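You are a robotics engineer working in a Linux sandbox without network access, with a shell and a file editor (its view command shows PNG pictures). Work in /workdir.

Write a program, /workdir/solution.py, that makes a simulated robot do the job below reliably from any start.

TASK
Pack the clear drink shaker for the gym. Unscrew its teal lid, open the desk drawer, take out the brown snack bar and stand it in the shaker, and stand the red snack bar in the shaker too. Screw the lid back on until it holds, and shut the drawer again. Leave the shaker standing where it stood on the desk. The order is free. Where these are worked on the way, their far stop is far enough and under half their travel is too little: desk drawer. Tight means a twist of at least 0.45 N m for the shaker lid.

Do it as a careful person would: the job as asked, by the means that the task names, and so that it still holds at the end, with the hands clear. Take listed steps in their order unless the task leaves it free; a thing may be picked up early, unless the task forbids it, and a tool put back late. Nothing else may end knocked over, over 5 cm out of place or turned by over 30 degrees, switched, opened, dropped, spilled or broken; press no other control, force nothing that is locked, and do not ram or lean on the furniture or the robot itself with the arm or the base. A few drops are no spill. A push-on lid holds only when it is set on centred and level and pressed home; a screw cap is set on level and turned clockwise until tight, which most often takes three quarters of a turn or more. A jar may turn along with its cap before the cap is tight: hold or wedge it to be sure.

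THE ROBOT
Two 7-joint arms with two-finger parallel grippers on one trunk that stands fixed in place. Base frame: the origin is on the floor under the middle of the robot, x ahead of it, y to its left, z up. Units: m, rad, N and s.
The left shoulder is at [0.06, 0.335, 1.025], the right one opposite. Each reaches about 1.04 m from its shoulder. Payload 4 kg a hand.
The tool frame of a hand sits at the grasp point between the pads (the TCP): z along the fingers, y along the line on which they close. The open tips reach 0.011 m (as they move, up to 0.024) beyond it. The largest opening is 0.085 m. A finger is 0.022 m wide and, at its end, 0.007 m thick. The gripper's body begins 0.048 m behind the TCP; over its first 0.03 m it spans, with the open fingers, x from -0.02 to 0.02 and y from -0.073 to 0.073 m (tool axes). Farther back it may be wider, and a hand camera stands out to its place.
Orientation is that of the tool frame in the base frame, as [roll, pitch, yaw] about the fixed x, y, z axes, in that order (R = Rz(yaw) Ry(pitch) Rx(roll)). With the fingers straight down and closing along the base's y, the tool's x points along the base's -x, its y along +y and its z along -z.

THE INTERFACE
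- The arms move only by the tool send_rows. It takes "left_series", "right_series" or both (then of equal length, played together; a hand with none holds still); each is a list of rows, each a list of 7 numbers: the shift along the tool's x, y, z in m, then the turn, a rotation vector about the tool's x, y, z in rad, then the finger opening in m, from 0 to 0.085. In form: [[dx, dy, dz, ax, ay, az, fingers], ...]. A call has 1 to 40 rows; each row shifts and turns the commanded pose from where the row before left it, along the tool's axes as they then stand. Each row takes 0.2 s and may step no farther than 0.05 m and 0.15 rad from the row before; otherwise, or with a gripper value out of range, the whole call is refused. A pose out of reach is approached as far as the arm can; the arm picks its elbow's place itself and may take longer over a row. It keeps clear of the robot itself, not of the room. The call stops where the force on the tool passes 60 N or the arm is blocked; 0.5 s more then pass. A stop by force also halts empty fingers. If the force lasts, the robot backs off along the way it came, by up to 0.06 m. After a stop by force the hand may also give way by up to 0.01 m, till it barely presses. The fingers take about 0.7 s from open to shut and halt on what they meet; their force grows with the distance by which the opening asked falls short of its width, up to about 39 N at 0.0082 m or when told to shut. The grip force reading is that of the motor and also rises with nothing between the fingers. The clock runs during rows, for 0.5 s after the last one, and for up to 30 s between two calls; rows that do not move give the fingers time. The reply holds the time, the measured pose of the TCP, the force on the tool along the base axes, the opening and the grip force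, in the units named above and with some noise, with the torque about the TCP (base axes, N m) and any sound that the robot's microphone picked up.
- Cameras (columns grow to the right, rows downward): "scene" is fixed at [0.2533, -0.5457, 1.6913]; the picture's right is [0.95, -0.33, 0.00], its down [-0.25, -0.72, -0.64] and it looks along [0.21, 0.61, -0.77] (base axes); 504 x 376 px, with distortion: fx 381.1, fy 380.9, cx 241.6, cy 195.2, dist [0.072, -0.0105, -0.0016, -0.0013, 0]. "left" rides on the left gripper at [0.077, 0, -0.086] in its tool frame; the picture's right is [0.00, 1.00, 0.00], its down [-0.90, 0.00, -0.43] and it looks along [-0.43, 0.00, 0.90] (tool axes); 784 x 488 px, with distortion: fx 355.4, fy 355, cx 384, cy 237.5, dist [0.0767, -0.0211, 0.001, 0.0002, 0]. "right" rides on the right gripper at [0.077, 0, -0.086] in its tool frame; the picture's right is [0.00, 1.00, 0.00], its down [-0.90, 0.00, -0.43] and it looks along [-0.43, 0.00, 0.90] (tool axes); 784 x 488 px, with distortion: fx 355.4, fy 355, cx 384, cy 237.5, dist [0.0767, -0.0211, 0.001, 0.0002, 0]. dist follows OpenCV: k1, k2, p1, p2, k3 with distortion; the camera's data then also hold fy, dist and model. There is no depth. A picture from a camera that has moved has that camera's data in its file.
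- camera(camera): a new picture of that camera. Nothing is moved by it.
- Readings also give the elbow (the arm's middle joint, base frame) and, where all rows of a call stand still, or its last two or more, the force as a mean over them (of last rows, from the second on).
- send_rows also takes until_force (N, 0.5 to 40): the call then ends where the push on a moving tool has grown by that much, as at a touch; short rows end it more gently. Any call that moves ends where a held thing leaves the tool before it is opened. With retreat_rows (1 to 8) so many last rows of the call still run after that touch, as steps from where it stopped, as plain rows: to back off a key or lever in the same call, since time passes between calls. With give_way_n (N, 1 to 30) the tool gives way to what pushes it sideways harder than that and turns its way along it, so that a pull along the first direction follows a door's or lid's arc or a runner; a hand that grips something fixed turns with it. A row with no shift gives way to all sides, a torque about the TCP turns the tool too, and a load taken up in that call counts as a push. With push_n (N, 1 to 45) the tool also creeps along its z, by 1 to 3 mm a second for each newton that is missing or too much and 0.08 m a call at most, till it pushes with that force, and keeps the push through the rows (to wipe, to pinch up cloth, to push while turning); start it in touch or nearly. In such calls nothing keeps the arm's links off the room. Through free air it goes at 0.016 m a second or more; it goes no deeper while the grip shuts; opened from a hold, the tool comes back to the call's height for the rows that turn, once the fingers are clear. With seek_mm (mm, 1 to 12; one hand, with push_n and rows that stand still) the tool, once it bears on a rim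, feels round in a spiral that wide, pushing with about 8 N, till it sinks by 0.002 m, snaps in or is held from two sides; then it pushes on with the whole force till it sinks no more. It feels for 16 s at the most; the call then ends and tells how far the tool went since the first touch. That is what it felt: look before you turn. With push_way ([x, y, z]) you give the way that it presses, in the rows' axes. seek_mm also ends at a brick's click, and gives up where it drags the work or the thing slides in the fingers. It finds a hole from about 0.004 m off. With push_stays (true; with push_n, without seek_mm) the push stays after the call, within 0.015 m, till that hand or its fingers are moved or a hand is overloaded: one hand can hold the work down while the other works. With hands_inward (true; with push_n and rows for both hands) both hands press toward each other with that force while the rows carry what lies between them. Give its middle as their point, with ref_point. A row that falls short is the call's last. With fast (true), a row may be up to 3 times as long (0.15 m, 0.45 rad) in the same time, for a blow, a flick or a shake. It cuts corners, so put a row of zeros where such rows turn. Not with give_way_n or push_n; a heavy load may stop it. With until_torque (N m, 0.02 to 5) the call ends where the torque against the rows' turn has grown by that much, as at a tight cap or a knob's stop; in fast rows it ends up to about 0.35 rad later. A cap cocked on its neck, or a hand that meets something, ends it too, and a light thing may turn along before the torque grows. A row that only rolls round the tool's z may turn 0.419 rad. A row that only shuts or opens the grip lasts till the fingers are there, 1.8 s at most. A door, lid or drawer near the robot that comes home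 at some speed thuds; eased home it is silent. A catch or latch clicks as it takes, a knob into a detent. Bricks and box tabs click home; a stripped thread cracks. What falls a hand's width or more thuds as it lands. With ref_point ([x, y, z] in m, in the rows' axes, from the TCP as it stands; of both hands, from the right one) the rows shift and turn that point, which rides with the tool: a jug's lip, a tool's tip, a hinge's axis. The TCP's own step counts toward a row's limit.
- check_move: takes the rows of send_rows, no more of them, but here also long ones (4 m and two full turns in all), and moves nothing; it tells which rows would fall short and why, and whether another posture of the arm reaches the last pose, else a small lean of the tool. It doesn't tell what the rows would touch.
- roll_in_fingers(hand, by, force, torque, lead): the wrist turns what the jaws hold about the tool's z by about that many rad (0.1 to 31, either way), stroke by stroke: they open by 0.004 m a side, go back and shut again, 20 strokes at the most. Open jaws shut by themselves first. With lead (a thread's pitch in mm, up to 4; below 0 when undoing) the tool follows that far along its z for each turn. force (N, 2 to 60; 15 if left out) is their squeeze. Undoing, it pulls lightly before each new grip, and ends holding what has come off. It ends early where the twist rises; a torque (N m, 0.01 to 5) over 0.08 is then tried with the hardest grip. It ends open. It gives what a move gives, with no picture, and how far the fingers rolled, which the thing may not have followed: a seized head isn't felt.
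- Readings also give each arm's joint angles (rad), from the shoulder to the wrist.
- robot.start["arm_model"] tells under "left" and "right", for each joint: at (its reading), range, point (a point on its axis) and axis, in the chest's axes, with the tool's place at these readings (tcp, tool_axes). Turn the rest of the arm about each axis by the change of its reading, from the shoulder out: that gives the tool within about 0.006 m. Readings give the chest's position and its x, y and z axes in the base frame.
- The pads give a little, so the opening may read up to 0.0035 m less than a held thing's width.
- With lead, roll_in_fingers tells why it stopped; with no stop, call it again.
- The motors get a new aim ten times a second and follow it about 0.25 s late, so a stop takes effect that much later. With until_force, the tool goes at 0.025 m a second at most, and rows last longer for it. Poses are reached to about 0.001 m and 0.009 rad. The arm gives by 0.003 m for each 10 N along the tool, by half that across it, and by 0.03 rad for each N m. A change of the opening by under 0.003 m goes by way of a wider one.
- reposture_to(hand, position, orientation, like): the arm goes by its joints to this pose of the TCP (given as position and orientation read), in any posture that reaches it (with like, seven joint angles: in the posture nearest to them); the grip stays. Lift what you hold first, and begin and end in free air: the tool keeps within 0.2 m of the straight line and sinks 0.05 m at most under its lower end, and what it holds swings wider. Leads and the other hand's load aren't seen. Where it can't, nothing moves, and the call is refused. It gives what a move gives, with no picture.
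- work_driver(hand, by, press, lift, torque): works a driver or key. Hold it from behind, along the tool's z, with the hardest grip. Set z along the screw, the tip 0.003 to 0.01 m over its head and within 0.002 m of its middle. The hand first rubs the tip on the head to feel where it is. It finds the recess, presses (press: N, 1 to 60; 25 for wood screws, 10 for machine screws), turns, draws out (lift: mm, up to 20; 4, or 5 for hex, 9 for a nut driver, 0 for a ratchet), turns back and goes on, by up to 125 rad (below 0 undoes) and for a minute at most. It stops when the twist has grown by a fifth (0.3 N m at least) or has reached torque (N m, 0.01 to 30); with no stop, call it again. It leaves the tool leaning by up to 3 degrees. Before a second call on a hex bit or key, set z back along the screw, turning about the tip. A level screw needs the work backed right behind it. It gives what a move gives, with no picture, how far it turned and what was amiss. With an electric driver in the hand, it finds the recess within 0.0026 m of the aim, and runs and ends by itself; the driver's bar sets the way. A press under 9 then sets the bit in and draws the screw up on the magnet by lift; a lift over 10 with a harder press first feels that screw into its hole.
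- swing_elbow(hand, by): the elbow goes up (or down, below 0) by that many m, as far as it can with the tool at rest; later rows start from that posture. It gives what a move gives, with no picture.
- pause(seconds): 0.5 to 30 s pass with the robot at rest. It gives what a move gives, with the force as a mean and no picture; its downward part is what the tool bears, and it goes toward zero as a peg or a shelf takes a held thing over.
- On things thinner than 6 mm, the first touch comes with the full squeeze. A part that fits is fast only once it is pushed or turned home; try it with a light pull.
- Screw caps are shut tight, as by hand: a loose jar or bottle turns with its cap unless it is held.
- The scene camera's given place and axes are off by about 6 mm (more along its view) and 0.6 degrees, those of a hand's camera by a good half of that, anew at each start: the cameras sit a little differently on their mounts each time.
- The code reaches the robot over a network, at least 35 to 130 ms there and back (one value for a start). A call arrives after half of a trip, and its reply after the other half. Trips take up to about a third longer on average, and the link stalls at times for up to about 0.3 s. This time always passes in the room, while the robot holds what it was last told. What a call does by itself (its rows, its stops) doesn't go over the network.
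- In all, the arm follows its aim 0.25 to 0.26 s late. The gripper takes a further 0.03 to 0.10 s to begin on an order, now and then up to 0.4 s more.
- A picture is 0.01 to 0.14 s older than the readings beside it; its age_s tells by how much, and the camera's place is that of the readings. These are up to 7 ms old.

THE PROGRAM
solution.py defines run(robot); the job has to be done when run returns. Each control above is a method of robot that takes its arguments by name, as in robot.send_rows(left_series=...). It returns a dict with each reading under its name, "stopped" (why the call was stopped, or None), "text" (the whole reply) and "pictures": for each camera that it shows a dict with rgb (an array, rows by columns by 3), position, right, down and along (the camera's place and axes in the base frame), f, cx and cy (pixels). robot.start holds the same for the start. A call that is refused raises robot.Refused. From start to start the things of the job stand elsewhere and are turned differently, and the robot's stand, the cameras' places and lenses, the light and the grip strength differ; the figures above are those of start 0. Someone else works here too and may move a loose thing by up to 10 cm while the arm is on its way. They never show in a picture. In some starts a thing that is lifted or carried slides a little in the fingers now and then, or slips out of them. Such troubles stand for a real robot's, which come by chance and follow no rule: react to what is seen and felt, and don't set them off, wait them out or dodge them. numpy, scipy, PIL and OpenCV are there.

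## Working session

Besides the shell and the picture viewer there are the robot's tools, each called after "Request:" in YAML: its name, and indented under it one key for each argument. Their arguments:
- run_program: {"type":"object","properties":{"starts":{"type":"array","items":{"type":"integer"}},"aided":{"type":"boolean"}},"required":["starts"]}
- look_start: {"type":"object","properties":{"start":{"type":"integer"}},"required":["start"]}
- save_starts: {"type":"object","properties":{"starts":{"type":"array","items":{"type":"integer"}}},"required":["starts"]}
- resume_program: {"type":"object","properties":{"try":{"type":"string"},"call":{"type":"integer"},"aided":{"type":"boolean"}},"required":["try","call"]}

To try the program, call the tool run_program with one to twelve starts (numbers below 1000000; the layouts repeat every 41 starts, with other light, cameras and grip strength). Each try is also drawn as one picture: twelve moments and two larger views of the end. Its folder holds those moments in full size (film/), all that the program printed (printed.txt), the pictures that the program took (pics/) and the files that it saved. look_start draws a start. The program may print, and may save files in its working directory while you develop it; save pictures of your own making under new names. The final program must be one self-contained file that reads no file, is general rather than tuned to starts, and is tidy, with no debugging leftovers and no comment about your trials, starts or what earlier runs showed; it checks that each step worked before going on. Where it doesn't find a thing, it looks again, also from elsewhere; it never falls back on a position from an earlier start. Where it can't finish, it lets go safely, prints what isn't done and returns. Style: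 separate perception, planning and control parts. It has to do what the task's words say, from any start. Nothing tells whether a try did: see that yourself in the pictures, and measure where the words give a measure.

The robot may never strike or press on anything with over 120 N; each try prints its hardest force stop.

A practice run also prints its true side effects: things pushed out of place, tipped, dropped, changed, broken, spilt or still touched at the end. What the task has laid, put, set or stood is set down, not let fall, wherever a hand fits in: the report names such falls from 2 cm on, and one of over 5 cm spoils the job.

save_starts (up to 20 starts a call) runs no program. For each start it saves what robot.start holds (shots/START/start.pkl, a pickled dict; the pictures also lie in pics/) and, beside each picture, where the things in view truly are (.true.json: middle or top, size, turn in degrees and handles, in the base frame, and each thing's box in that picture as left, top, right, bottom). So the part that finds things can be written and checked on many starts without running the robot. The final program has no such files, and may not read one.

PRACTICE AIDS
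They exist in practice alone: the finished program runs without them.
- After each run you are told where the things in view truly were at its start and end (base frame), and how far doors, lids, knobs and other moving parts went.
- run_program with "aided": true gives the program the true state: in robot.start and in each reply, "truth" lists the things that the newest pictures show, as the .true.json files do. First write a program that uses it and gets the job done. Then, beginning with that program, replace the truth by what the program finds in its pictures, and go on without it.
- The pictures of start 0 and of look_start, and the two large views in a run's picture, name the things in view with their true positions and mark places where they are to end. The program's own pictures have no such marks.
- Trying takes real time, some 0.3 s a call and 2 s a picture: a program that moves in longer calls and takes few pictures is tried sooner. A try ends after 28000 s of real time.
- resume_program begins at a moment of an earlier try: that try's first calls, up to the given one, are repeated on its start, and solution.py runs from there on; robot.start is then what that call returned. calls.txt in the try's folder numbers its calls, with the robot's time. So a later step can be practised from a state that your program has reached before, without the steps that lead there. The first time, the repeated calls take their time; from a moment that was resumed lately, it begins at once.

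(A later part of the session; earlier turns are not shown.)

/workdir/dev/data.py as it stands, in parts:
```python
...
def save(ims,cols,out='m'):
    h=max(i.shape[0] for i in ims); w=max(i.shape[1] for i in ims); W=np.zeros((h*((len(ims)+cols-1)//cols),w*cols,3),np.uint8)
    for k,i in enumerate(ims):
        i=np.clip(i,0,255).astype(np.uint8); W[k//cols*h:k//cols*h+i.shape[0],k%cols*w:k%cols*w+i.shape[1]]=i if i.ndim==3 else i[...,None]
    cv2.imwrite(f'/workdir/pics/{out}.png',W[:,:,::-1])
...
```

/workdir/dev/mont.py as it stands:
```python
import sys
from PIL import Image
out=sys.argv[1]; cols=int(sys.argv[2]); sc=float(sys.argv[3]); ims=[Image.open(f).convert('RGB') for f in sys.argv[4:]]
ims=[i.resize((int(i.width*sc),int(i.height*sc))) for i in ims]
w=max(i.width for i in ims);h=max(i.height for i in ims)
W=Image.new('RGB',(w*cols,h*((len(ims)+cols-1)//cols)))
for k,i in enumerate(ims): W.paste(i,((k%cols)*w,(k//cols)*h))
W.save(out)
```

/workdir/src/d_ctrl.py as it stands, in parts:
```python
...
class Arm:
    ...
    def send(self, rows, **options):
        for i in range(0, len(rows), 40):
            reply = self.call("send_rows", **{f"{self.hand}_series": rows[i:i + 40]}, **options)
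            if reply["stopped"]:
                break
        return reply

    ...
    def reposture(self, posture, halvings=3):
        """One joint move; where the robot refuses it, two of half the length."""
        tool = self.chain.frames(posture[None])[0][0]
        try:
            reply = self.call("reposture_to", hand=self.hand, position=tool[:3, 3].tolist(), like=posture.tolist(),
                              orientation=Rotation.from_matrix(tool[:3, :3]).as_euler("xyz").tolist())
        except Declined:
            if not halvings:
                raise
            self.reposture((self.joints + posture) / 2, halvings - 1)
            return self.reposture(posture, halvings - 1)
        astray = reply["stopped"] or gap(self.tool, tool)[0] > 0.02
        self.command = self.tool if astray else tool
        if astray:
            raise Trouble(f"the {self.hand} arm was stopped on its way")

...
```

Request:
resume_program:
  try: "045_start247"
  call: 84
  aided: true

```text
start 247: the program ran to its end; ended at 190 s after 3 calls; force stops 0; side effects: shaker tipped; shaker was pushed out of place; shaker is still touched; shaker/cap is still touched; picture: runs/049_start247/film.png
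truly, at the start (base frame, m): drink shaker middle [0.995, -0.027, 0.864], turned -72.0 degrees; desk drawer middle [0.895, -0.241, 0.661], slid to 0.0 (shut 0.0, open 0.3); snack bar middle [0.859, -0.173, 0.79], turned 100.0 degrees
truly, at the end (base frame, m): drink shaker middle [0.968, -0.037, 0.912], turned -75.0 degrees; desk drawer middle [0.595, -0.241, 0.661], slid to 0.3 (shut 0.0, open 0.3); snack bar middle [0.761, -0.297, 0.656], turned 36.0 degrees; snack bar middle [0.859, -0.173, 0.79], turned 100.0 degrees; shaker lid middle [0.855, 0.132, 0.933], turned -151.0 degrees; laptop charger cord middle [1.248, -0.295, 0.795]; laptop lid middle [1.206, -0.393, 0.795], turned to -0.0 degrees (shut 0.0, open 125.0); laptop middle [1.206, -0.393, 0.786], turned 0.0 degrees; notebook middle [0.6, -0.1, 0.652], turned 90.0 degrees
truly, parts that move: desk drawer slides from 0 (shut) to 300 (open) mm: 0 at the start, 0 to 300 on the way, 300 at the end; laptop lid turns from 0 (shut) to 125 (open) degrees: -0 at the start, -0 to -0 on the way, -0 at the end
None
left [0.8487, 0.1328, 0.9416] [-3.138, -0.524, -0.248] [-0.1, 0.4, 0.0] [0.03, 0.01, 0.02] 0.0757
right [0.9681, -0.0386, 0.8945] [3.114, -1.545, 0.333] [-0.3, 0.7, -0.2] [0.02, 0.01, 0.0] 0.0828
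drink shaker [0.968, -0.037, 0.912] 40 -75.0
snack bar [0.761, -0.297, 0.656] 0 36.0
snack bar [0.859, -0.173, 0.79] 0 100.0
shaker lid [0.855, 0.132, 0.933] 38 -151.0
```

View /workdir/runs/045_start246/film.png

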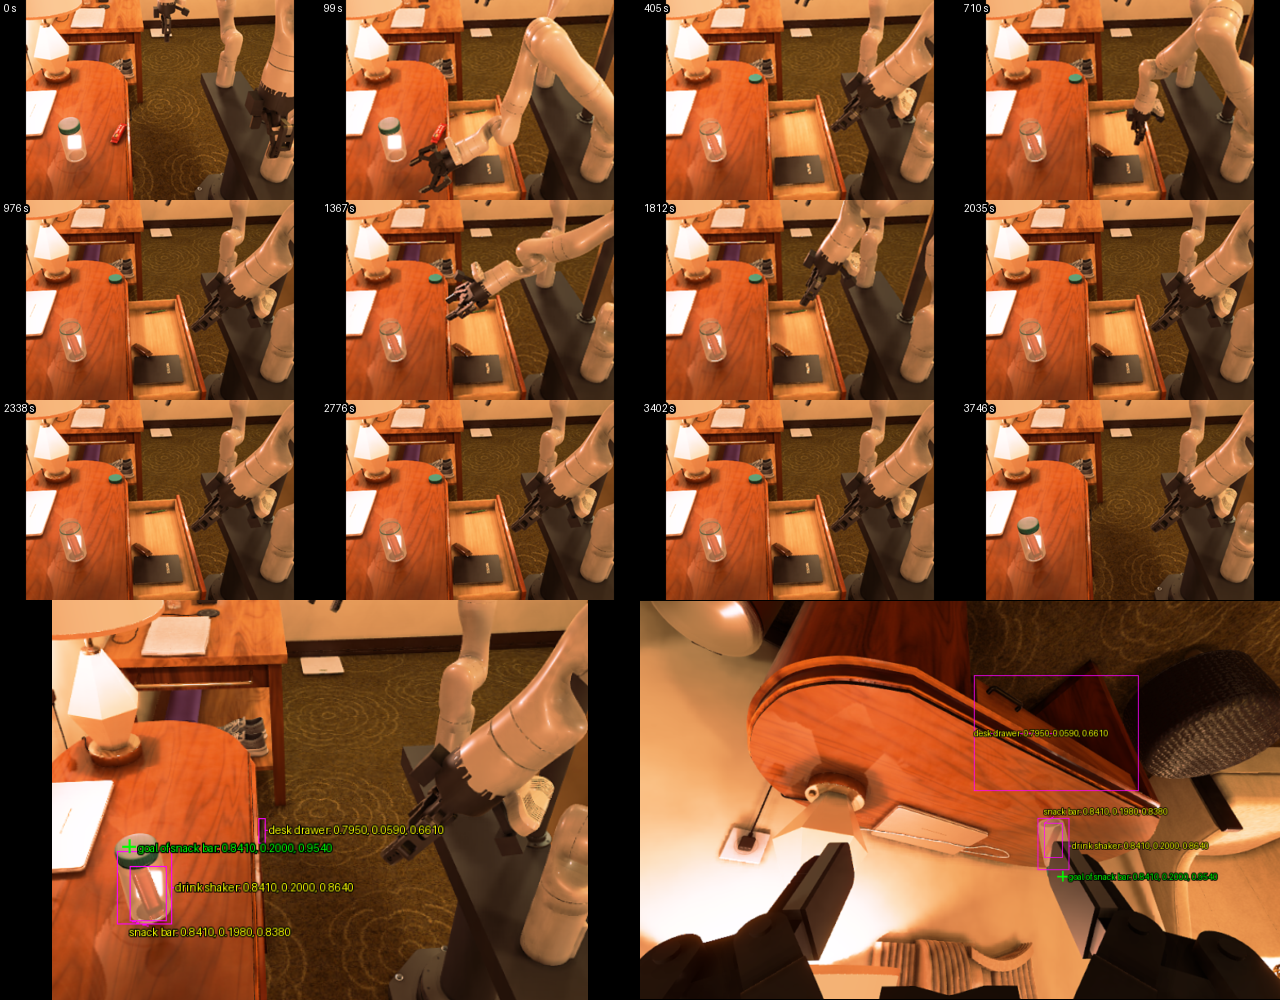

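```bash
cd /workdir && cat src/b_see.py | sed -n 1,140p | grep -n "^def \|^class \|    def " ; grep -n "^def \|^class " src/b_see.py; paste <(grep camera runs/045_start246/calls.txt | cut -d' ' -f1,2) <(ls runs/045_start246/pics | grep png | sort -n | tail -n +4) | sed -n 28,75p | tr '\n\t' '; '
```

```text
4:def sample(image, pixels):
10:def disc(size):
14:class View:
17:    def __init__(self, picture, correction=np.eye(4)):
26:    def project(self, points):
34:    def hide(self, points):
40:    def hide_balls(self, balls):
45:class Plan:
48:    def __init__(self, view, frame, low, high, pitch):
56:    def project(self, points):
60:    def crossings(self, height):
65:    def covered(self, body):
71:def nudged(frame, moves):
78:def lattice(steps, counts):
85:def settle(frame, score, steps, counts=2):
95:def carry_all(frames, points):
99:class Edges:
102:    def __init__(self, view, frame, starts, ends, spacing=5.0):
103:        def pixels(points):
114:    def around(cls, view, frame, corners):
119:    def silhouette(cls, view, frame, body):
124:    def contrast(self, image, frames, reach, ways=None):
133:    def match(self, image, reach, scale):
137:    def facing(self, ways):
4:def sample(image, pixels):
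10:def disc(size):
14:class View:
45:class Plan:
71:def nudged(frame, moves):
78:def lattice(steps, counts):
85:def settle(frame, score, steps, counts=2):
95:def carry_all(frames, points):
99:class Edges:
152:def box(x, y, z):
156:def finger_bodies(width):
174:class Eye:
202:def woodiness(rgb):
206:def squared_up(views, desk):
218:def find_desk(views):
252:def tealness(rgb):
258:def dark_tealness(rgb):
262:def near_arc(radius, z, spread=70, count=7):
267:def facing_frames(view, desk, height, near):
278:def values_at(view, image, frames, points):
284:def teal_share(view, frames, points):
289:def lid_likeness(view, frames):
299:def line_likeness(view, frames, margin, spread):
308:def far_line_likeness(view, frames):
315:def ring_likeness(view, frames):
324:def likeliest(views, likeness, desk, height, near):
336:def body_match(view, frame, reach, body):
345:def ring_match(view, frame, reach, height):
366:def fit_outline(view, frame, matcher, shape, steps, counts):
374:def find_shaker(views, desk, capped, near=None):
387:def shaker_in_fingers(view, guess, held):
416:def find_lid(views, desk, near=None):
432:def hue(rgb):
437:def red_relief(plan):
445:def brown_relief(plan):
457:def lettering(plan):
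462:def surface_plan(view, room, surface, near):
487:def bar_candidates(plan, evidence):
514:def fit_bar(plan, relief, frame, near):
530:def find_bar(views, room, name, surface, near=None, lenient=False):
554:def find_clutter(views, room, bar):
566:def bar_in_fingers(view, tool, bar):
240 489.0 283_right.png;243 495.5 286_right.png;246 501.8 290_right.png;248 504.6 292_right.png;254 518.4 298_left.png;255 518.4 299_right.png;259 527.7 303_left.png;262 534.2 307_left.png;269 552.1 314_right.png;273 561.9 319_scene.png;280 577.7 326_left.png;282 579.1 328_left.png;292 597.5 339_left.png;296 607.8 343_left.png;300 614.4 347_left.png;303 619.9 350_left.png;307 629.6 355_left.png;308 629.7 356_right.png;312 638.8 360_left.png;315 645.4 363_left.png;322 663.2 371_right.png;326 673.2 375_scene.png;331 684.8 380_left.png;333 686.1 382_left.png;342 701.3 391_left.png;344 704.7 393_left.png;347 710.2 397_left.png;350 715.7 400_left.png;354 725.4 404_left.png;355 725.5 405_right.png;359 734.6 409_left.png;362 741.1 412_left.png;369 759.2 420_right.png;373 769.2 424_scene.png;378 781.0 429_left.png;380 782.3 431_left.png;389 797.4 440_left.png;391 800.8 442_left.png;394 806.3 445_left.png;397 811.8 449_left.png;401 821.7 453_left.png;402 821.8 454_right.png;406 831.0 458_left.png;409 837.9 461_left.png;416 855.7 469_right.png;420 865.5 473_scene.png;425 878.0 478_left.png;427 879.2 480_left.png;
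```

```bash
cd /workdir && P=runs/045_start246/pics; python3 dev/mont.py /tmp/m.png 3 0.6 $P/292_right.png $P/303_left.png $P/328_left.png $P/339_left.png $P/343_left.png $P/347_left.png $P/350_left.png $P/382_left.png $P/431_left.png; sed -n 14,70p src/b_see.py; sed -n 432,574p src/b_see.py
```

```text
class View:
    """A picture, its camera, and the part of it that the robot does not hide."""

    def __init__(self, picture, correction=np.eye(4)):
        self.rgb = cv2.GaussianBlur(picture["rgb"].astype(np.float32), (0, 0), 0.7)
        self.place = carry(correction, picture["position"])
        self.axes = np.array([picture[name] for name in ("right", "down", "along")]) @ correction[:3, :3].T
        self.focal = np.array([picture["f"], picture.get("fy", picture["f"])])
        self.centre = np.array([picture["cx"], picture["cy"]])
        self.lens = picture.get("dist", np.zeros(5))
        self.clear = np.ones(self.rgb.shape[:2], np.float32)

    def project(self, points):
        local = (points - self.place) @ self.axes.T
        x, y = np.moveaxis(local[..., :2] / np.maximum(local[..., 2:], 1e-4), -1, 0)
        k1, k2, p1, p2, k3 = self.lens
        r = np.minimum(x * x + y * y, 2.0)
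        gain = 1 + r * (k1 + r * (k2 + r * k3)) + 2 * (p1 * y.clip(-2, 2) + p2 * x.clip(-2, 2))
        return np.clip(np.stack([x * gain + p2 * r, y * gain + p1 * r], -1), -30, 30) * self.focal + self.centre

    def hide(self, points):
        """Leave out what lies behind a convex body."""
        points = points[(points - self.place) @ self.axes[2] > 0.01]
        if len(points) > 2:
            cv2.fillConvexPoly(self.clear, cv2.convexHull(self.project(points).round().astype(np.int32)), 0.0)

    def hide_balls(self, balls):
        for *centre, radius in balls:
            self.hide(centre + 1.05 * radius * unit(lattice((1, 1, 1), 1)[1:]))


class Plan:
    """A view redrawn on a rectangle in the level plane of a frame, as if seen from above."""

    def __init__(self, view, frame, low, high, pitch):
        self.frame, self.low, self.pitch = frame, np.array(low), pitch
        self.eye = carry(inverse(frame), view.place)
        x, y = np.meshgrid(*(np.arange(a, b, pitch) for a, b in zip(low, high)))
        self.spots = np.dstack([x, y, np.zeros_like(x)])
        pixels = view.project(carry(frame, self.spots))
        self.rgb, self.clear = sample(view.rgb, pixels), np.float32(sample(view.clear, pixels) > 0.99)

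    def project(self, points):
        ray = carry(inverse(self.frame), points) - self.eye
        return ((self.eye - ray * self.eye[2] / np.minimum(ray[..., 2:], -1e-3))[..., :2] - self.low) / self.pitch

    def crossings(self, height):
        """Where the lines of sight to the spots pass a height above the floor."""
        share = min(1.0, (height - self.frame[2, 3]) / self.eye[2])
        return np.moveaxis(self.spots + share * (self.eye - self.spots), -1, 0)[:2]

    def covered(self, body):
        """The part of the plan that a convex body covers."""
        hull = cv2.convexHull(self.project(body).round().astype(np.int32))
        return cv2.fillConvexPoly(np.zeros_like(self.clear), hull, 1.0)


def hue(rgb):
    """0 for red, 1 for yellow; white glare leaves it as it is."""
    return np.clip((rgb[..., 1] - rgb[..., 2]) / (np.maximum(rgb[..., 0] - rgb[..., 2], 0) + 8), 0, 0.6)


def red_relief(plan):
    """From 0 on the wood to 1 on the red wrapper, its lettering wiped out."""
    hues = hue(plan.rgb)
    wood = min(0.33, np.median(hues[plan.clear > 0]))
    red = np.clip(1.4 - 1.5 * hues / wood, 0, 1) * np.clip(woodiness(plan.rgb) / 30 - 1, 0, 1)
    return cv2.morphologyEx(red, cv2.MORPH_CLOSE, disc(0.01 / plan.pitch)) * plan.clear


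def brown_relief(plan):
    """By how much each spot is duller than the desk's wood around it, or darker and redder than the drawer's."""
    if plan.frame[2, 3] > DESK_TOP:
        tone = 4 * (plan.rgb[..., 1] + 5) / (plan.rgb[..., 0] + 10)
    else:
        tone = -np.log(plan.rgb[..., 1] + 10) - 2 * hue(plan.rgb)
    tone = cv2.morphologyEx(tone, cv2.MORPH_CLOSE, disc(0.007 / plan.pitch))
    coarse = cv2.blur(np.where(plan.clear > 0, tone, tone.max()), (3, 3))[::3, ::3]
    ground = cv2.morphologyEx(coarse, cv2.MORPH_OPEN, disc(0.03 / plan.pitch))
    return (tone - cv2.resize(ground, None, fx=3, fy=3)[:len(tone), :tone.shape[1]]).clip(0) * plan.clear


def lettering(plan):
    """High on small light marks."""
    return cv2.morphologyEx(np.log(plan.rgb[..., 1] + 10), cv2.MORPH_TOPHAT, disc(0.012 / plan.pitch)) * plan.clear


def surface_plan(view, room, surface, near):
    """The desk's top or the drawer's floor, or the part around a place, with all left out that hides it."""
    front = DRAWER_FRONT + DRAWER_WALL - room.pulled
    low, high = ((-0.17, -0.7), (0.43, 0.6)) if surface == DESK_TOP else ((front, -DRAWER_HALF), (0.05, DRAWER_HALF))
    if near is not None:
        middle = carry(inverse(room.desk), near[:3, 3])[:2]
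        low, high = middle - 0.2, middle + 0.2
    plan = Plan(view, shifted(room.desk, (surface + BAR_THICK / 2) * UP), low, high, 0.0015)
    if surface == DESK_TOP:
        lamp = np.vstack([ring(0.12, z) + [*LAMP, 0] for z in (DESK_TOP, DESK_TOP + 0.02)])
        plan.clear *= plan.covered(carry(room.desk, DESK_OUTLINE * [0.96, 0.99, 1]))
        plan.clear *= 1 - plan.covered(carry(room.desk, lamp))
        plan.clear *= 1 - cv2.dilate(plan.covered(carry(room.desk, LAPTOP)), disc(0.03 / plan.pitch))
        for name in room.things.keys() & {"shaker", "lid"}:
            plan.clear *= 1 - plan.covered((room.things[name][:, None, :3] + room.things[name][:, None, 3:] * 1.1
                                            * unit(lattice((1, 1, 1), 1)[1:])).reshape(-1, 3))
    else:
        for height in (surface + BAR_THICK / 2, DRAWER_RIM):
            x, y = plan.crossings(height)
            plan.clear *= (x > front + 0.003) & (np.abs(y) < DRAWER_HALF - 0.003) & (x < DRAWER_BACK - room.pulled)
        for height in (DESK_LIP[1] + 0.002, DESK_TOP):
            plan.clear *= plan.crossings(height)[0] < DESK_LIP[0] - 0.002
    return plan


def bar_candidates(plan, evidence):
    """The few frames at which a patch of a bar's size, which may be partly hidden, stands out most."""
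    def mean(image, weights):
        return cv2.filter2D(image, -1, np.float32(weights / weights.sum()), borderType=cv2.BORDER_CONSTANT)

    evidence, clear = (cv2.blur(image, (3, 3))[::2, ::2] for image in (evidence, plan.clear))
    pitch = 2 * plan.pitch
    x, y = np.meshgrid(*[pitch * np.arange(-32, 33)] * 2)
    yaws, scores = deg(np.arange(0, 180, 10)), []
    for yaw in yaws:
        along, across = np.abs(x * np.cos(yaw) + y * np.sin(yaw)), np.abs(y * np.cos(yaw) - x * np.sin(yaw))
        inside = (along < 0.056) & (across < 0.016)
        beside = (along < 0.056) & (across > 0.026) & (across < 0.042)
        beyond = (along > 0.07) & (along < 0.09) & (across < 0.02)
        scores.append(mean(evidence, inside) / np.maximum(mean(clear, inside), 0.7)
                      - mean(evidence, beside / beside.sum() + beyond / beyond.sum()))
    scores, spots = np.array(scores), plan.spots[::2, ::2]
    for _ in range(3):
        k, row, column = np.unravel_index(scores.argmax(), scores.shape)
        apart = np.linalg.norm(spots - spots[row, column], axis=2)
        rivals = scores * (apart < 0.05) * (np.abs(wrap(yaws - yaws[k], np.pi)) > deg(25))[:, None, None]
        for index in ((k, row, column), np.unravel_index(rivals.argmax(), rivals.shape)):
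            if scores[index] > max(0.15, 0.85 * scores.max()):
                yield scores[index], plan.frame @ pose(spots[index[1:]]) @ spin(z=yaws[index[0]])
        scores[:, apart < 0.05] = 0


def fit_bar(plan, relief, frame, near):
    """Fit a bar's outline to a plan, leaning a little toward where it was; gives the frame and the match."""
    def familiar(frames):
        apart = np.inf if near is None else np.linalg.norm(frames[:, :2, 3] - near[:2, 3], axis=1)
        return 0.06 * np.exp(-(apart / 0.012) ** 2)

    for reach, step, count in ((2.5, 0.002, 6), (1.3, 0.001, 2)):
        along, across = (inverse(plan.frame) @ frame)[:2, :2].T
        edges = Edges.silhouette(plan, frame, BAR_BODY)
        sides = edges.facing([across, -across, along, -along])
        match = edges.strict_match(relief, reach, 0.15 * reach, sides, (1, 1, 0.4, 0.4))
        frame = settle(frame, lambda frames: match(frames) + familiar(frames),
                       (1.5 * step, step, 0, 0, 0, 15 * step), count)
    return frame, match(frame[None])[0]


def find_bar(views, room, name, surface, near=None, lenient=False):
    """The frame of the red or the brown bar lying on a surface, or None; its x keeps close to that of near."""
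    red = name == "red bar"
    options = []
    for view in views:
        plan = surface_plan(view, room, surface, near)
        if plan.clear.sum() * plan.pitch ** 2 < 0.01:
            continue
        relief, letters = (red_relief if red else brown_relief)(plan), lettering(plan)
        evidence = 0.6 * np.tanh(relief / 0.5) + 0.5 * np.tanh(cv2.blur(letters, (5, 5)) / 0.15)
        for likeness, frame in bar_candidates(plan, evidence):
            frame, match = fit_bar(plan, relief, frame, near)
            face, whole = (plan.covered(carry(frame, body)) * plan.clear > 0 for body in (BAR_FACE, 0.8 * BAR_BODY))
            if face.sum() < 100 or any(gap(frame, decoy)[0] < 0.03 for decoy in room.decoys):
                continue
            if (np.percentile(hue(plan.rgb[whole]), 30) < 0.2) == red:
                options.append((2 * likeness + match + 3 * min(letters[face].mean(), 0.2), frame))
    LOG["bar"] = options
    score, frame = max(options, key=lambda option: option[0], default=(0, None))
    if score < (1.2 if red else 2.0) - 0.4 * lenient:
        return None
    return frame @ spin(z=np.pi) if near is not None and frame[:3, 0] @ near[:3, 0] < 0 else frame


def find_clutter(views, room, bar):
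    """Points on the thin dark things that lie in the drawer beside the bar."""
    points = []
    for view in views:
        plan = surface_plan(view, room, DRAWER_FLOOR, None)
        size = disc(0.02 / plan.pitch)
        thin = cv2.morphologyEx(np.log(plan.rgb[..., 0] * plan.clear + 10), cv2.MORPH_BLACKHAT, size) > 0.3
        other = plan.clear * thin * (1 - cv2.dilate(plan.covered(carry(bar, BAR_BODY)), size))
        points.append(carry(plan.frame, plan.spots[::4, ::4][cv2.blur(other, (4, 4))[::4, ::4] > 0.5]))
    return np.vstack(points)


def bar_in_fingers(view, tool, bar):
    """The frame of a bar that is held by its fin and may have swung between the pads, or None."""
    pads = tool @ pose([0, 0, tip_reach(0) - BAR_FIN / 2])
    edges = Edges.silhouette(view, pads, carry(inverse(pads) @ bar, BAR_BODY * [0.87, 0.97, 1]))
    match = edges.strict_match(view.rgb, 2.5, 40, edges.facing([(1, 0), (-1, 0), (0, -1)]), (1, 1, 2))
    swung = settle(pads, match, (0, 0, 0, 0.008, 0.012, 0), (0, 0, 0, 4, 28, 0))
    LOG["fin"] = match(swung[None])[0], *turn_of(pads[:3, :3].T @ swung[:3, :3])[:2]
    return swung @ inverse(pads) @ bar if match(swung[None])[0] > 0.35 else None
LOG = {}
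```

View /tmp/m.png

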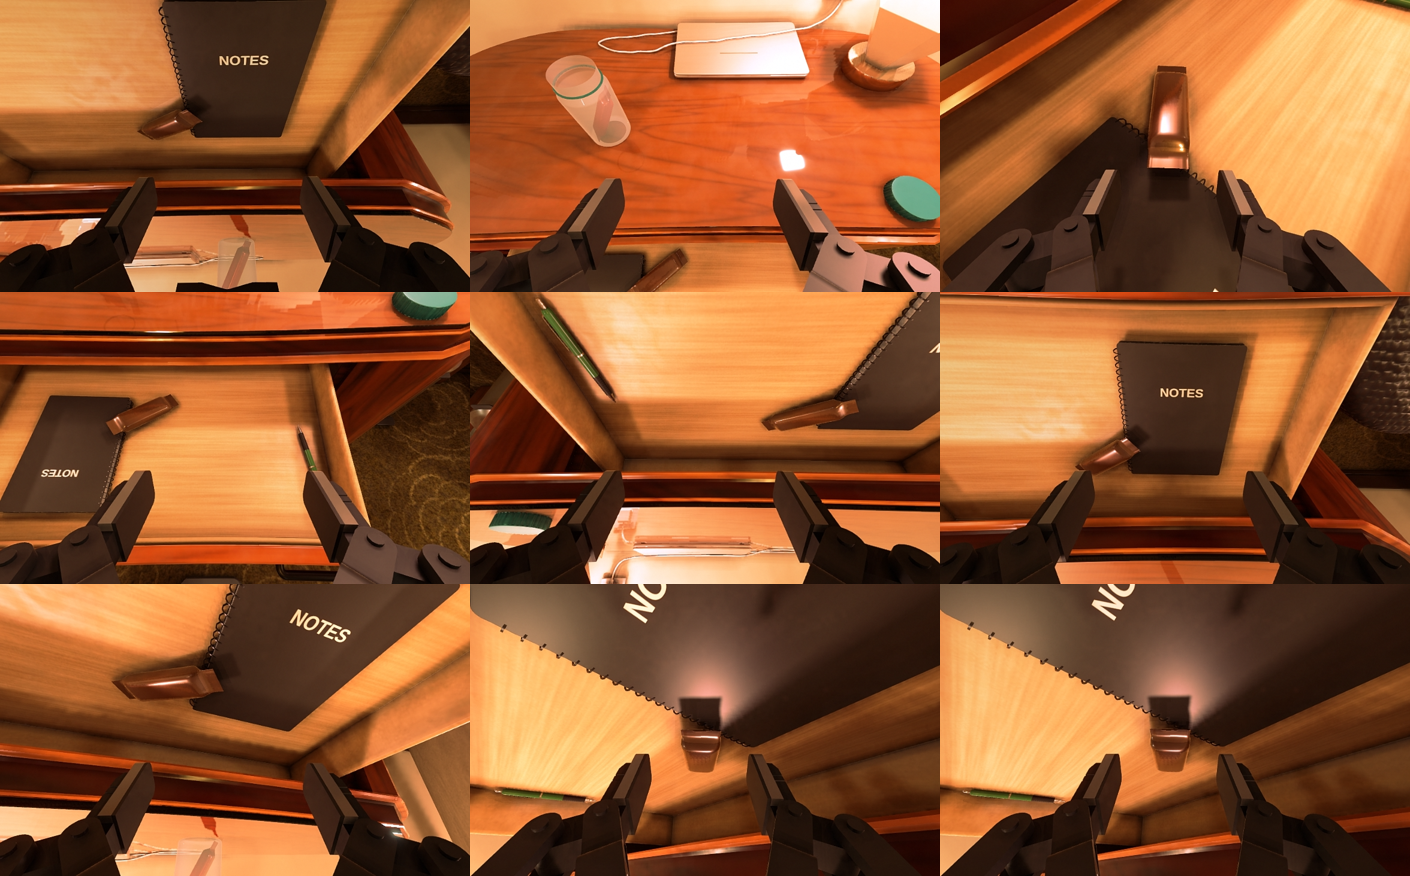

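```bash
cd /workdir && cat > dev/pl <<'E'
#!/bin/bash
# pictures with their call numbers and times
paste <(grep camera runs/$1/calls.txt | cut -d' ' -f1,2) <(ls runs/$1/pics | grep png | sort -n | tail -n +4 | sed 's/.png//') | sed -n ${2:-1},${3:-999}p | tr '\n\t' '; '
E
chmod +x dev/pl; dev/pl 045_start256
```

```text
12 34.0 017_left;13 34.0 018_right;14 35.0 019_left;15 35.1 020_right;16 35.5 021_left;17 35.6 022_right;49 102.6 065_left;51 104.4 067_left;54 109.4 071_left;59 122.1 077_left;63 132.7 082_left;87 184.7 112_left;91 194.2 117_left;105 225.1 133_left;106 225.2 134_right;113 239.2 142_left;115 240.5 145_left;126 259.4 157_left;127 259.5 158_right;133 268.8 165_left;135 270.1 167_left;147 289.0 180_left;148 289.1 181_right;153 296.9 186_left;155 298.1 188_left;167 316.9 201_left;168 317.0 202_right;173 325.2 208_left;175 326.4 210_left;209 384.4 247_left;211 386.6 249_left;214 391.6 252_left;218 401.8 257_left;224 414.9 263_left;226 417.1 265_right;237 442.8 277_left;250 470.5 291_right;253 475.7 295_right;256 482.1 298_right;259 487.5 301_right;263 496.4 305_left;264 496.4 306_right;268 506.6 311_right;270 510.0 313_right;273 517.0 316_right;277 527.4 321_scene;292 573.8 337_right;295 579.1 340_right;298 585.6 343_right;301 591.0 347_right;305 600.0 351_left;306 600.1 352_right;311 614.3 357_left;313 618.2 359_left;322 644.7 369_right;326 655.2 374_scene;340 704.7 389_right;356 744.9 406_right;374 787.4 425_right;394 839.2 446_right;403 860.6 456_right;405 861.8 458_right;440 923.3 494_right;446 934.4 500_right;448 935.6 502_right;506 1043.6 562_left;508 1045.9 565_left;511 1050.8 568_left;515 1061.5 572_left;521 1074.0 578_left;523 1076.2 580_right;534 1103.2 592_left;547 1132.5 605_right;549 1133.7 607_right;559 1152.5 617_left;561 1154.8 619_left;564 1159.8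 622_left;568 1168.3 627_left;572 1175.6 631_left;578 1196.2 637_left;584 1208.7 643_left;588 1218.2 647_left;618 1262.9 678_left;654 1343.4 715_left;655 1343.5 716_right;
```

View /workdir/runs/045_start256/film.png

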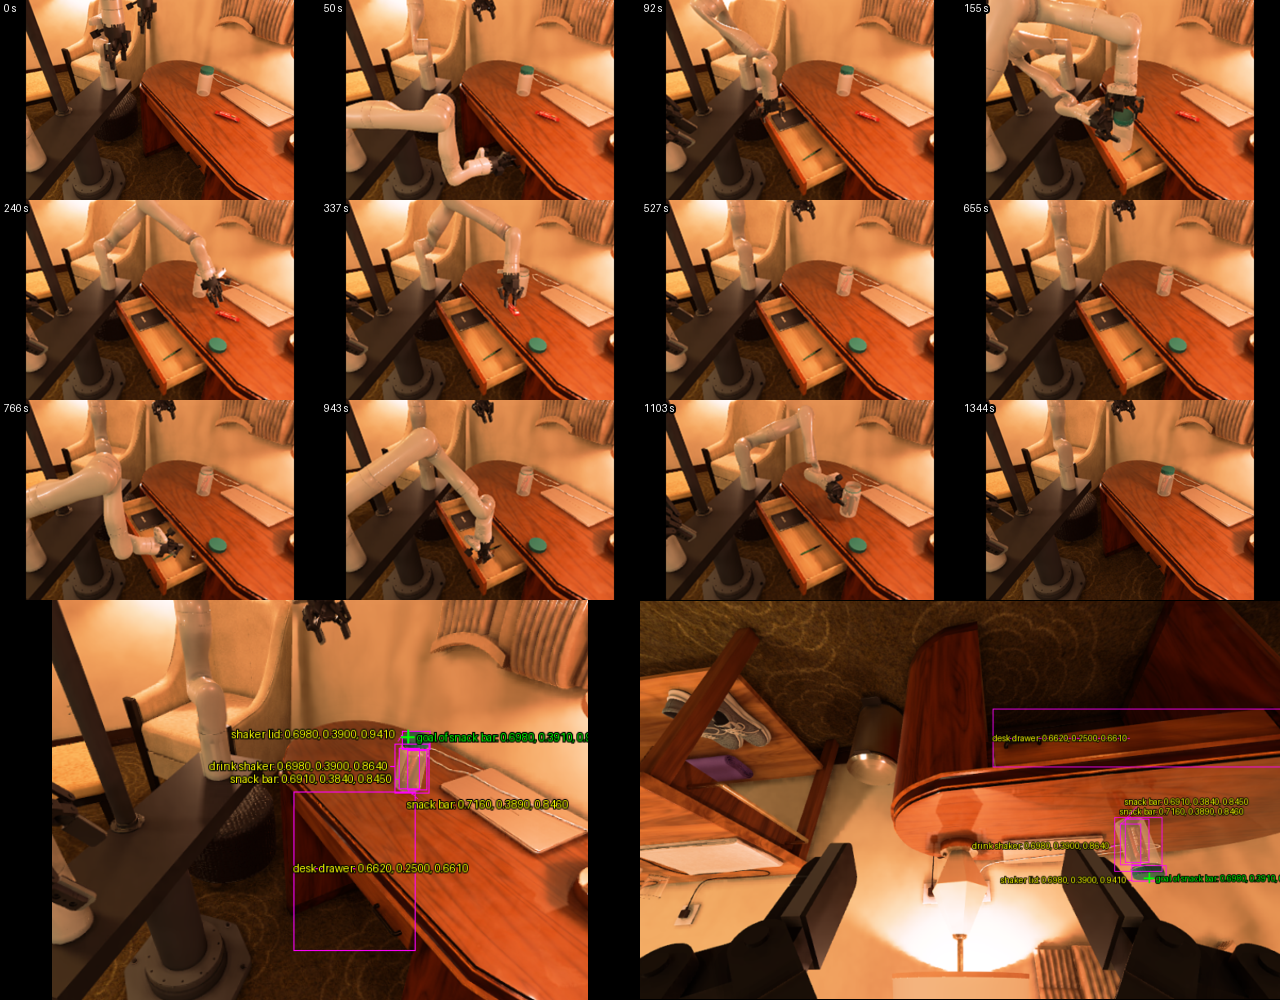

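```bash
cd /workdir && P=runs/045_start256/pics; python3 dev/mont.py /tmp/m.png 3 0.6 $P/{291,295,340,389,406,425,446,458,494,500}_right.png $P/145_left.png $P/167_left.png
```

```text
(no output)
```

View /tmp/m.png

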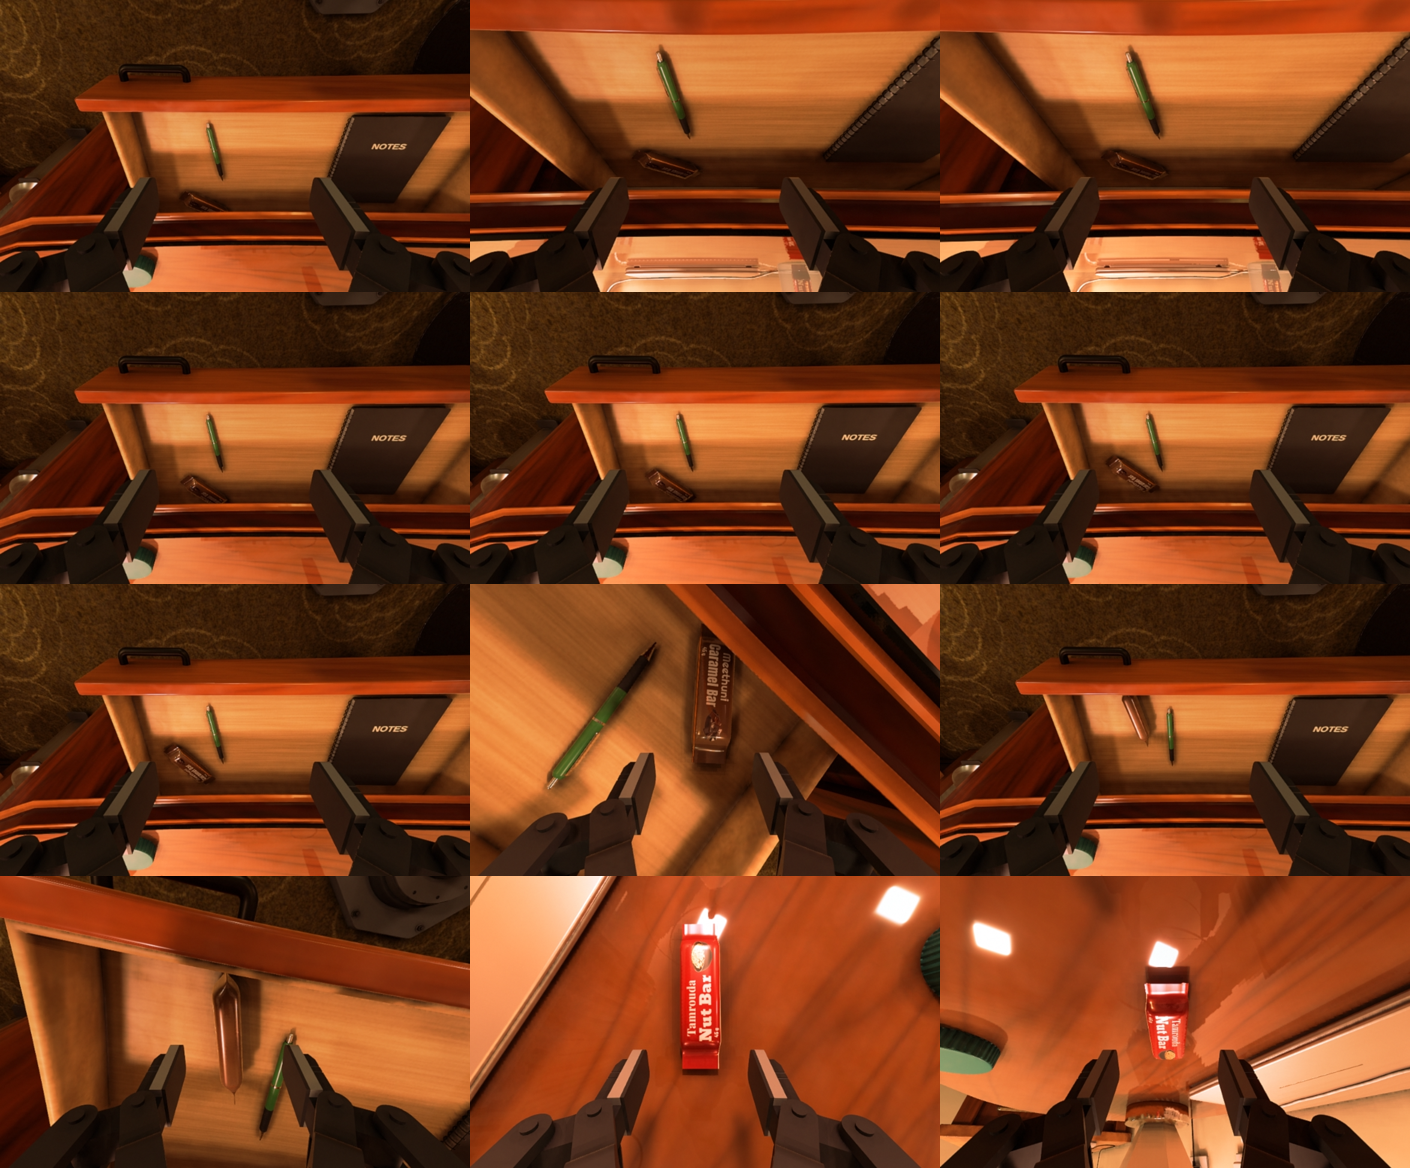

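```bash
cd /workdir && sed -n '115,126p;135,147p;155,167p;175,186p;405,440p' runs/045_start256/calls.txt | sed 's/ s / /;s/send_rows/R/;s/reposture_to/J/' | tr '\n' ';'; grep -n "BAR_BODY\|BAR_FACE" src/b_see.py | head -3; sed -n '/^BAR_BODY/,+3p' src/b_see.py; grep -h "left the" runs/0[34]*/log.txt runs/04[45]*/printed.txt | grep '!!' | cut -c1-170 | sed 's/^[0-9]* //' | sort | uniq -c | sort -rn | head -40
```

```text
115 240.5 camera;116 241.5 R;117 244.4 R;118 245.8 R;119 247.2 R;120 248.4 R;121 249.7 R;122 251.4 J;123 254.6 J;124 257.7 J;125 259.3 R;126 259.4 camera;135 270.1 camera;136 271.2 R;137 274.2 R;138 275.6 R;139 276.9 R;140 278.1 R;141 280.4 J;142 281.6 R;143 282.9 J;144 285.1 J;145 287.3 J;146 288.9 R;147 289.0 camera;155 298.1 camera;156 299.2 R;157 302.2 R;158 303.6 R;159 305.0 R;160 306.1 R;161 307.3 J;162 308.5 R;163 310.5 J;164 312.5 J;165 314.5 J;166 316.9 R;167 316.9 camera;175 326.4 camera;176 327.5 R;177 330.4 R;178 331.8 R;179 333.2 R;180 334.4 R;181 336.8 J;182 338.8 J;183 339.9 R;184 343.0 J;185 343.8 R;186 347.3 R;405 861.8 camera;406 862.9 R;407 865.8 R;408 867.2 R;409 868.6 R;410 869.6 R;411 870.8 R;412 872.0 R;413 873.1 R;414 874.3 R;415 876.5 J;416 877.7 R;417 880.9 J;418 881.7 R;419 885.2 R;420 886.9 R;421 888.5 R;422 889.5 R;423 891.2 R;424 892.6 R;425 893.6 R;426 895.0 R;427 896.3 R;428 897.3 R;429 898.7 R;430 900.0 R;431 901.5 R;432 904.5 J;433 907.8 J;434 911.2 J;435 914.4 J;436 917.0 J;437 919.3 J;438 921.6 J;439 923.2 R;440 923.3 camera;426:BAR_BODY = np.vstack([box((-0.0625, 0.0625), (-0.016, 0.016), (0,)),
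429:BAR_FACE = box((-0.04, 0.04), (-0.011, 0.011), (0.0105,))
522:        edges = Edges.silhouette(plan, frame, BAR_BODY)
BAR_BODY = np.vstack([box((-0.0625, 0.0625), (-0.016, 0.016), (0,)),
                      box((-0.043, 0.043), (-0.017, 0.017), (-0.007, 0.007)),
                      box((-0.04, 0.04), (-0.012, 0.012), (-0.0105, 0.0105))])
BAR_FACE = box((-0.04, 0.04), (-0.011, 0.011), (0.0105,))
      2 !! take_bar/lift_bar the red bar left the right hand | 
      2 !! lift_bar/withdraw the brown bar left the right hand | 
      1 !! take_bar/lift_bar the red bar left the left hand | 
      1 !! pack/present the red bar left the right hand | stopped (right hand): the held thing left the tool; the commanded pose is now the measured one
      1 !! lift_bar/withdraw the red bar left the right hand | 
      1 !! let_go/put_down the brown bar left the right hand | stopped (right hand): the held thing left the tool; the commanded pose is now the measured one
      1 !! hand_over/meet the red bar left the right hand | stopped (right hand): the held thing left the tool; the commanded pose is now the measured one
```

Request:
resume_program:
  try: "045_start256"
  call: 119
  aided: true

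```text
start 256: the program ran to its end; ended at 247 s after 3 calls; force stops 0; side effects: none; picture: runs/050_start256/film.png
truly, at the start (base frame, m): drink shaker middle [0.694, 0.389, 0.864], turned -121.0 degrees; desk drawer middle [0.662, 0.25, 0.661], slid to 0.0 (shut 0.0, open 0.3); snack bar middle [0.841, 0.192, 0.79], turned -15.0 degrees; shaker lid middle [0.694, 0.389, 0.941], turned -121.0 degrees
truly, at the end (base frame, m): drink shaker middle [0.672, 0.367, 0.864], turned -124.0 degrees; desk drawer middle [0.503, 0.092, 0.661], slid to 0.2236 (shut 0.0, open 0.3); snack bar middle [0.728, 0.05, 0.656], turned -81.0 degrees; snack bar middle [0.829, 0.196, 0.79], turned -16.0 degrees; shaker lid middle [0.807, -0.033, 0.79], turned 123.0 degrees; laptop lid middle [0.989, 0.363, 0.795], turned to -0.0 degrees (shut 0.0, open 125.0); laptop middle [0.989, 0.363, 0.786], turned 45.0 degrees; laptop charger cord middle [0.95, 0.462, 0.795]; pen middle [0.608, -0.034, 0.651], turned 55.0 degrees; desk lamp middle [1.166, 0.07, 1.116], turned 45.0 degrees; notebook middle [0.408, 0.195, 0.652], turned 135.0 degrees
truly, parts that move: desk drawer slides from 0 (shut) to 300 (open) mm: 0 at the start, 0 to 223.8 on the way, 223.6 at the end; laptop lid turns from 0 (shut) to 125 (open) degrees: -0 at the start, -0 to -0 on the way, -0 at the end
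None
left [0.8006, 0.2044, 0.8318] [3.14, -0.524, -0.272] [-0.2, -0.4, 0.0] [-0.02, 0.04, 0.0] 0.0337
right [0.4204, -0.4802, 1.1804] [3.14, 0.56, -2.532] [-0.2, -0.2, 0.1] [0.05, -0.01, 0.01] 0.0851
drink shaker [0.672, 0.367, 0.864] 0 -124.0
snack bar [0.728, 0.05, 0.656] 0 -81.0
snack bar [0.829, 0.196, 0.79] 0 -16.0
shaker lid [0.807, -0.033, 0.79] 0 123.0
pen [0.608, -0.034, 0.651] 0 55.0
```

Request:
resume_program:
  try: "045_start256"
  call: 448
  aided: true

```text
start 256: the program ran to its end; ended at 938 s after 3 calls; force stops 0; side effects: none; picture: runs/051_start256/film.png
truly, at the start (base frame, m): drink shaker middle [0.694, 0.389, 0.864], turned -121.0 degrees; desk drawer middle [0.662, 0.25, 0.661], slid to 0.0 (shut 0.0, open 0.3); snack bar middle [0.841, 0.192, 0.79], turned -15.0 degrees; shaker lid middle [0.694, 0.389, 0.941], turned -121.0 degrees
truly, at the end (base frame, m): drink shaker middle [0.694, 0.391, 0.864], turned -123.0 degrees; desk drawer middle [0.503, 0.092, 0.661], slid to 0.2236 (shut 0.0, open 0.3); snack bar middle [0.727, 0.046, 0.656], turned -80.0 degrees; snack bar middle [0.819, 0.2, 0.79], turned -16.0 degrees; pen middle [0.608, -0.034, 0.651], turned 55.0 degrees; shaker lid middle [0.807, -0.033, 0.79], turned 123.0 degrees; notebook middle [0.408, 0.195, 0.652], turned 135.0 degrees
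truly, parts that move: desk drawer slides from 0 (shut) to 300 (open) mm: 0 at the start, 0 to 224 on the way, 223.6 at the end; laptop lid turns from 0 (shut) to 125 (open) degrees: -0 at the start, -0 to -0 on the way, -0 at the end
None
left [0.4201, 0.4798, 1.1802] [3.14, 0.556, 2.531] [-0.9, 0.2, 0.0] [0.02, -0.01, -0.03] 0.0348
right [0.5745, -0.105, 0.7315] [-3.139, 0.0, -2.134] [-0.1, 0.2, -0.1] [0.0, 0.05, 0.0] 0.0582
drink shaker [0.694, 0.391, 0.864] 0 -123.0
snack bar [0.727, 0.046, 0.656] 0 -80.0
snack bar [0.819, 0.2, 0.79] 0 -16.0
pen [0.608, -0.034, 0.651] 0 55.0
shaker lid [0.807, -0.033, 0.79] 0 123.0
```

Request:
resume_program:
  try: "045_start256"
  call: 457
  aided: true

```text
start 256: the program ran to its end; ended at 953 s after 3 calls; force stops 0; side effects: none; picture: runs/052_start256/film.png
truly, at the start (base frame, m): drink shaker middle [0.694, 0.389, 0.864], turned -121.0 degrees; desk drawer middle [0.662, 0.25, 0.661], slid to 0.0 (shut 0.0, open 0.3); snack bar middle [0.841, 0.192, 0.79], turned -15.0 degrees; shaker lid middle [0.694, 0.389, 0.941], turned -121.0 degrees
truly, at the end (base frame, m): drink shaker middle [0.694, 0.391, 0.864], turned -123.0 degrees; desk drawer middle [0.503, 0.092, 0.661], slid to 0.2236 (shut 0.0, open 0.3); snack bar middle [0.727, 0.046, 0.656], turned -80.0 degrees; snack bar middle [0.819, 0.2, 0.79], turned -16.0 degrees; shaker lid middle [0.807, -0.033, 0.79], turned 123.0 degrees; pen middle [0.609, -0.035, 0.651], turned 64.0 degrees
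truly, parts that move: desk drawer slides from 0 (shut) to 300 (open) mm: 0 at the start, 0 to 223.6 on the way, 223.6 at the end
None
left [0.42, 0.4798, 1.1801] [3.14, 0.557, 2.531] [-0.2, -0.4, 0.0] [-0.02, 0.04, 0.0] 0.0345
right [0.744, -0.1829, 0.8932] [-2.642, 0.194, -2.094] [-0.5, -0.1, 0.2] [0.04, -0.03, 0.01] 0.0
drink shaker [0.694, 0.391, 0.864] 0 -123.0
snack bar [0.727, 0.046, 0.656] 0 -80.0
snack bar [0.819, 0.2, 0.79] 0 -16.0
shaker lid [0.807, -0.033, 0.79] 0 123.0
pen [0.609, -0.035, 0.651] 0 64.0
```

```bash
cd /workdir && ls runs/045_start256/film; python3 -c "
from PIL import Image
import glob
R='runs/045_start256/'
o=Image.new('RGB',(1568,488+400))
o.paste(Image.open(R+'pics/502_right.png'),(0,0)); o.paste(Image.open(R+'pics/494_right.png'),(784,0))
for i,f in enumerate(sorted(glob.glob(R+'film/*'))[7:11]):
    m=Image.open(f); W,H=m.size
    o.paste(m.crop((int(.33*W),int(.5*H),int(.70*W),H)).resize((392,400)),(392*i,488))
o.save('/tmp/m.png')"
```

```text
00_0s.png
01_50s.png
02_92s.png
03_155s.png
04_240s.png
05_337s.png
06_527s.png
07_655s.png
08_766s.png
09_943s.png
10_1103s.png
11_1344s.png
```

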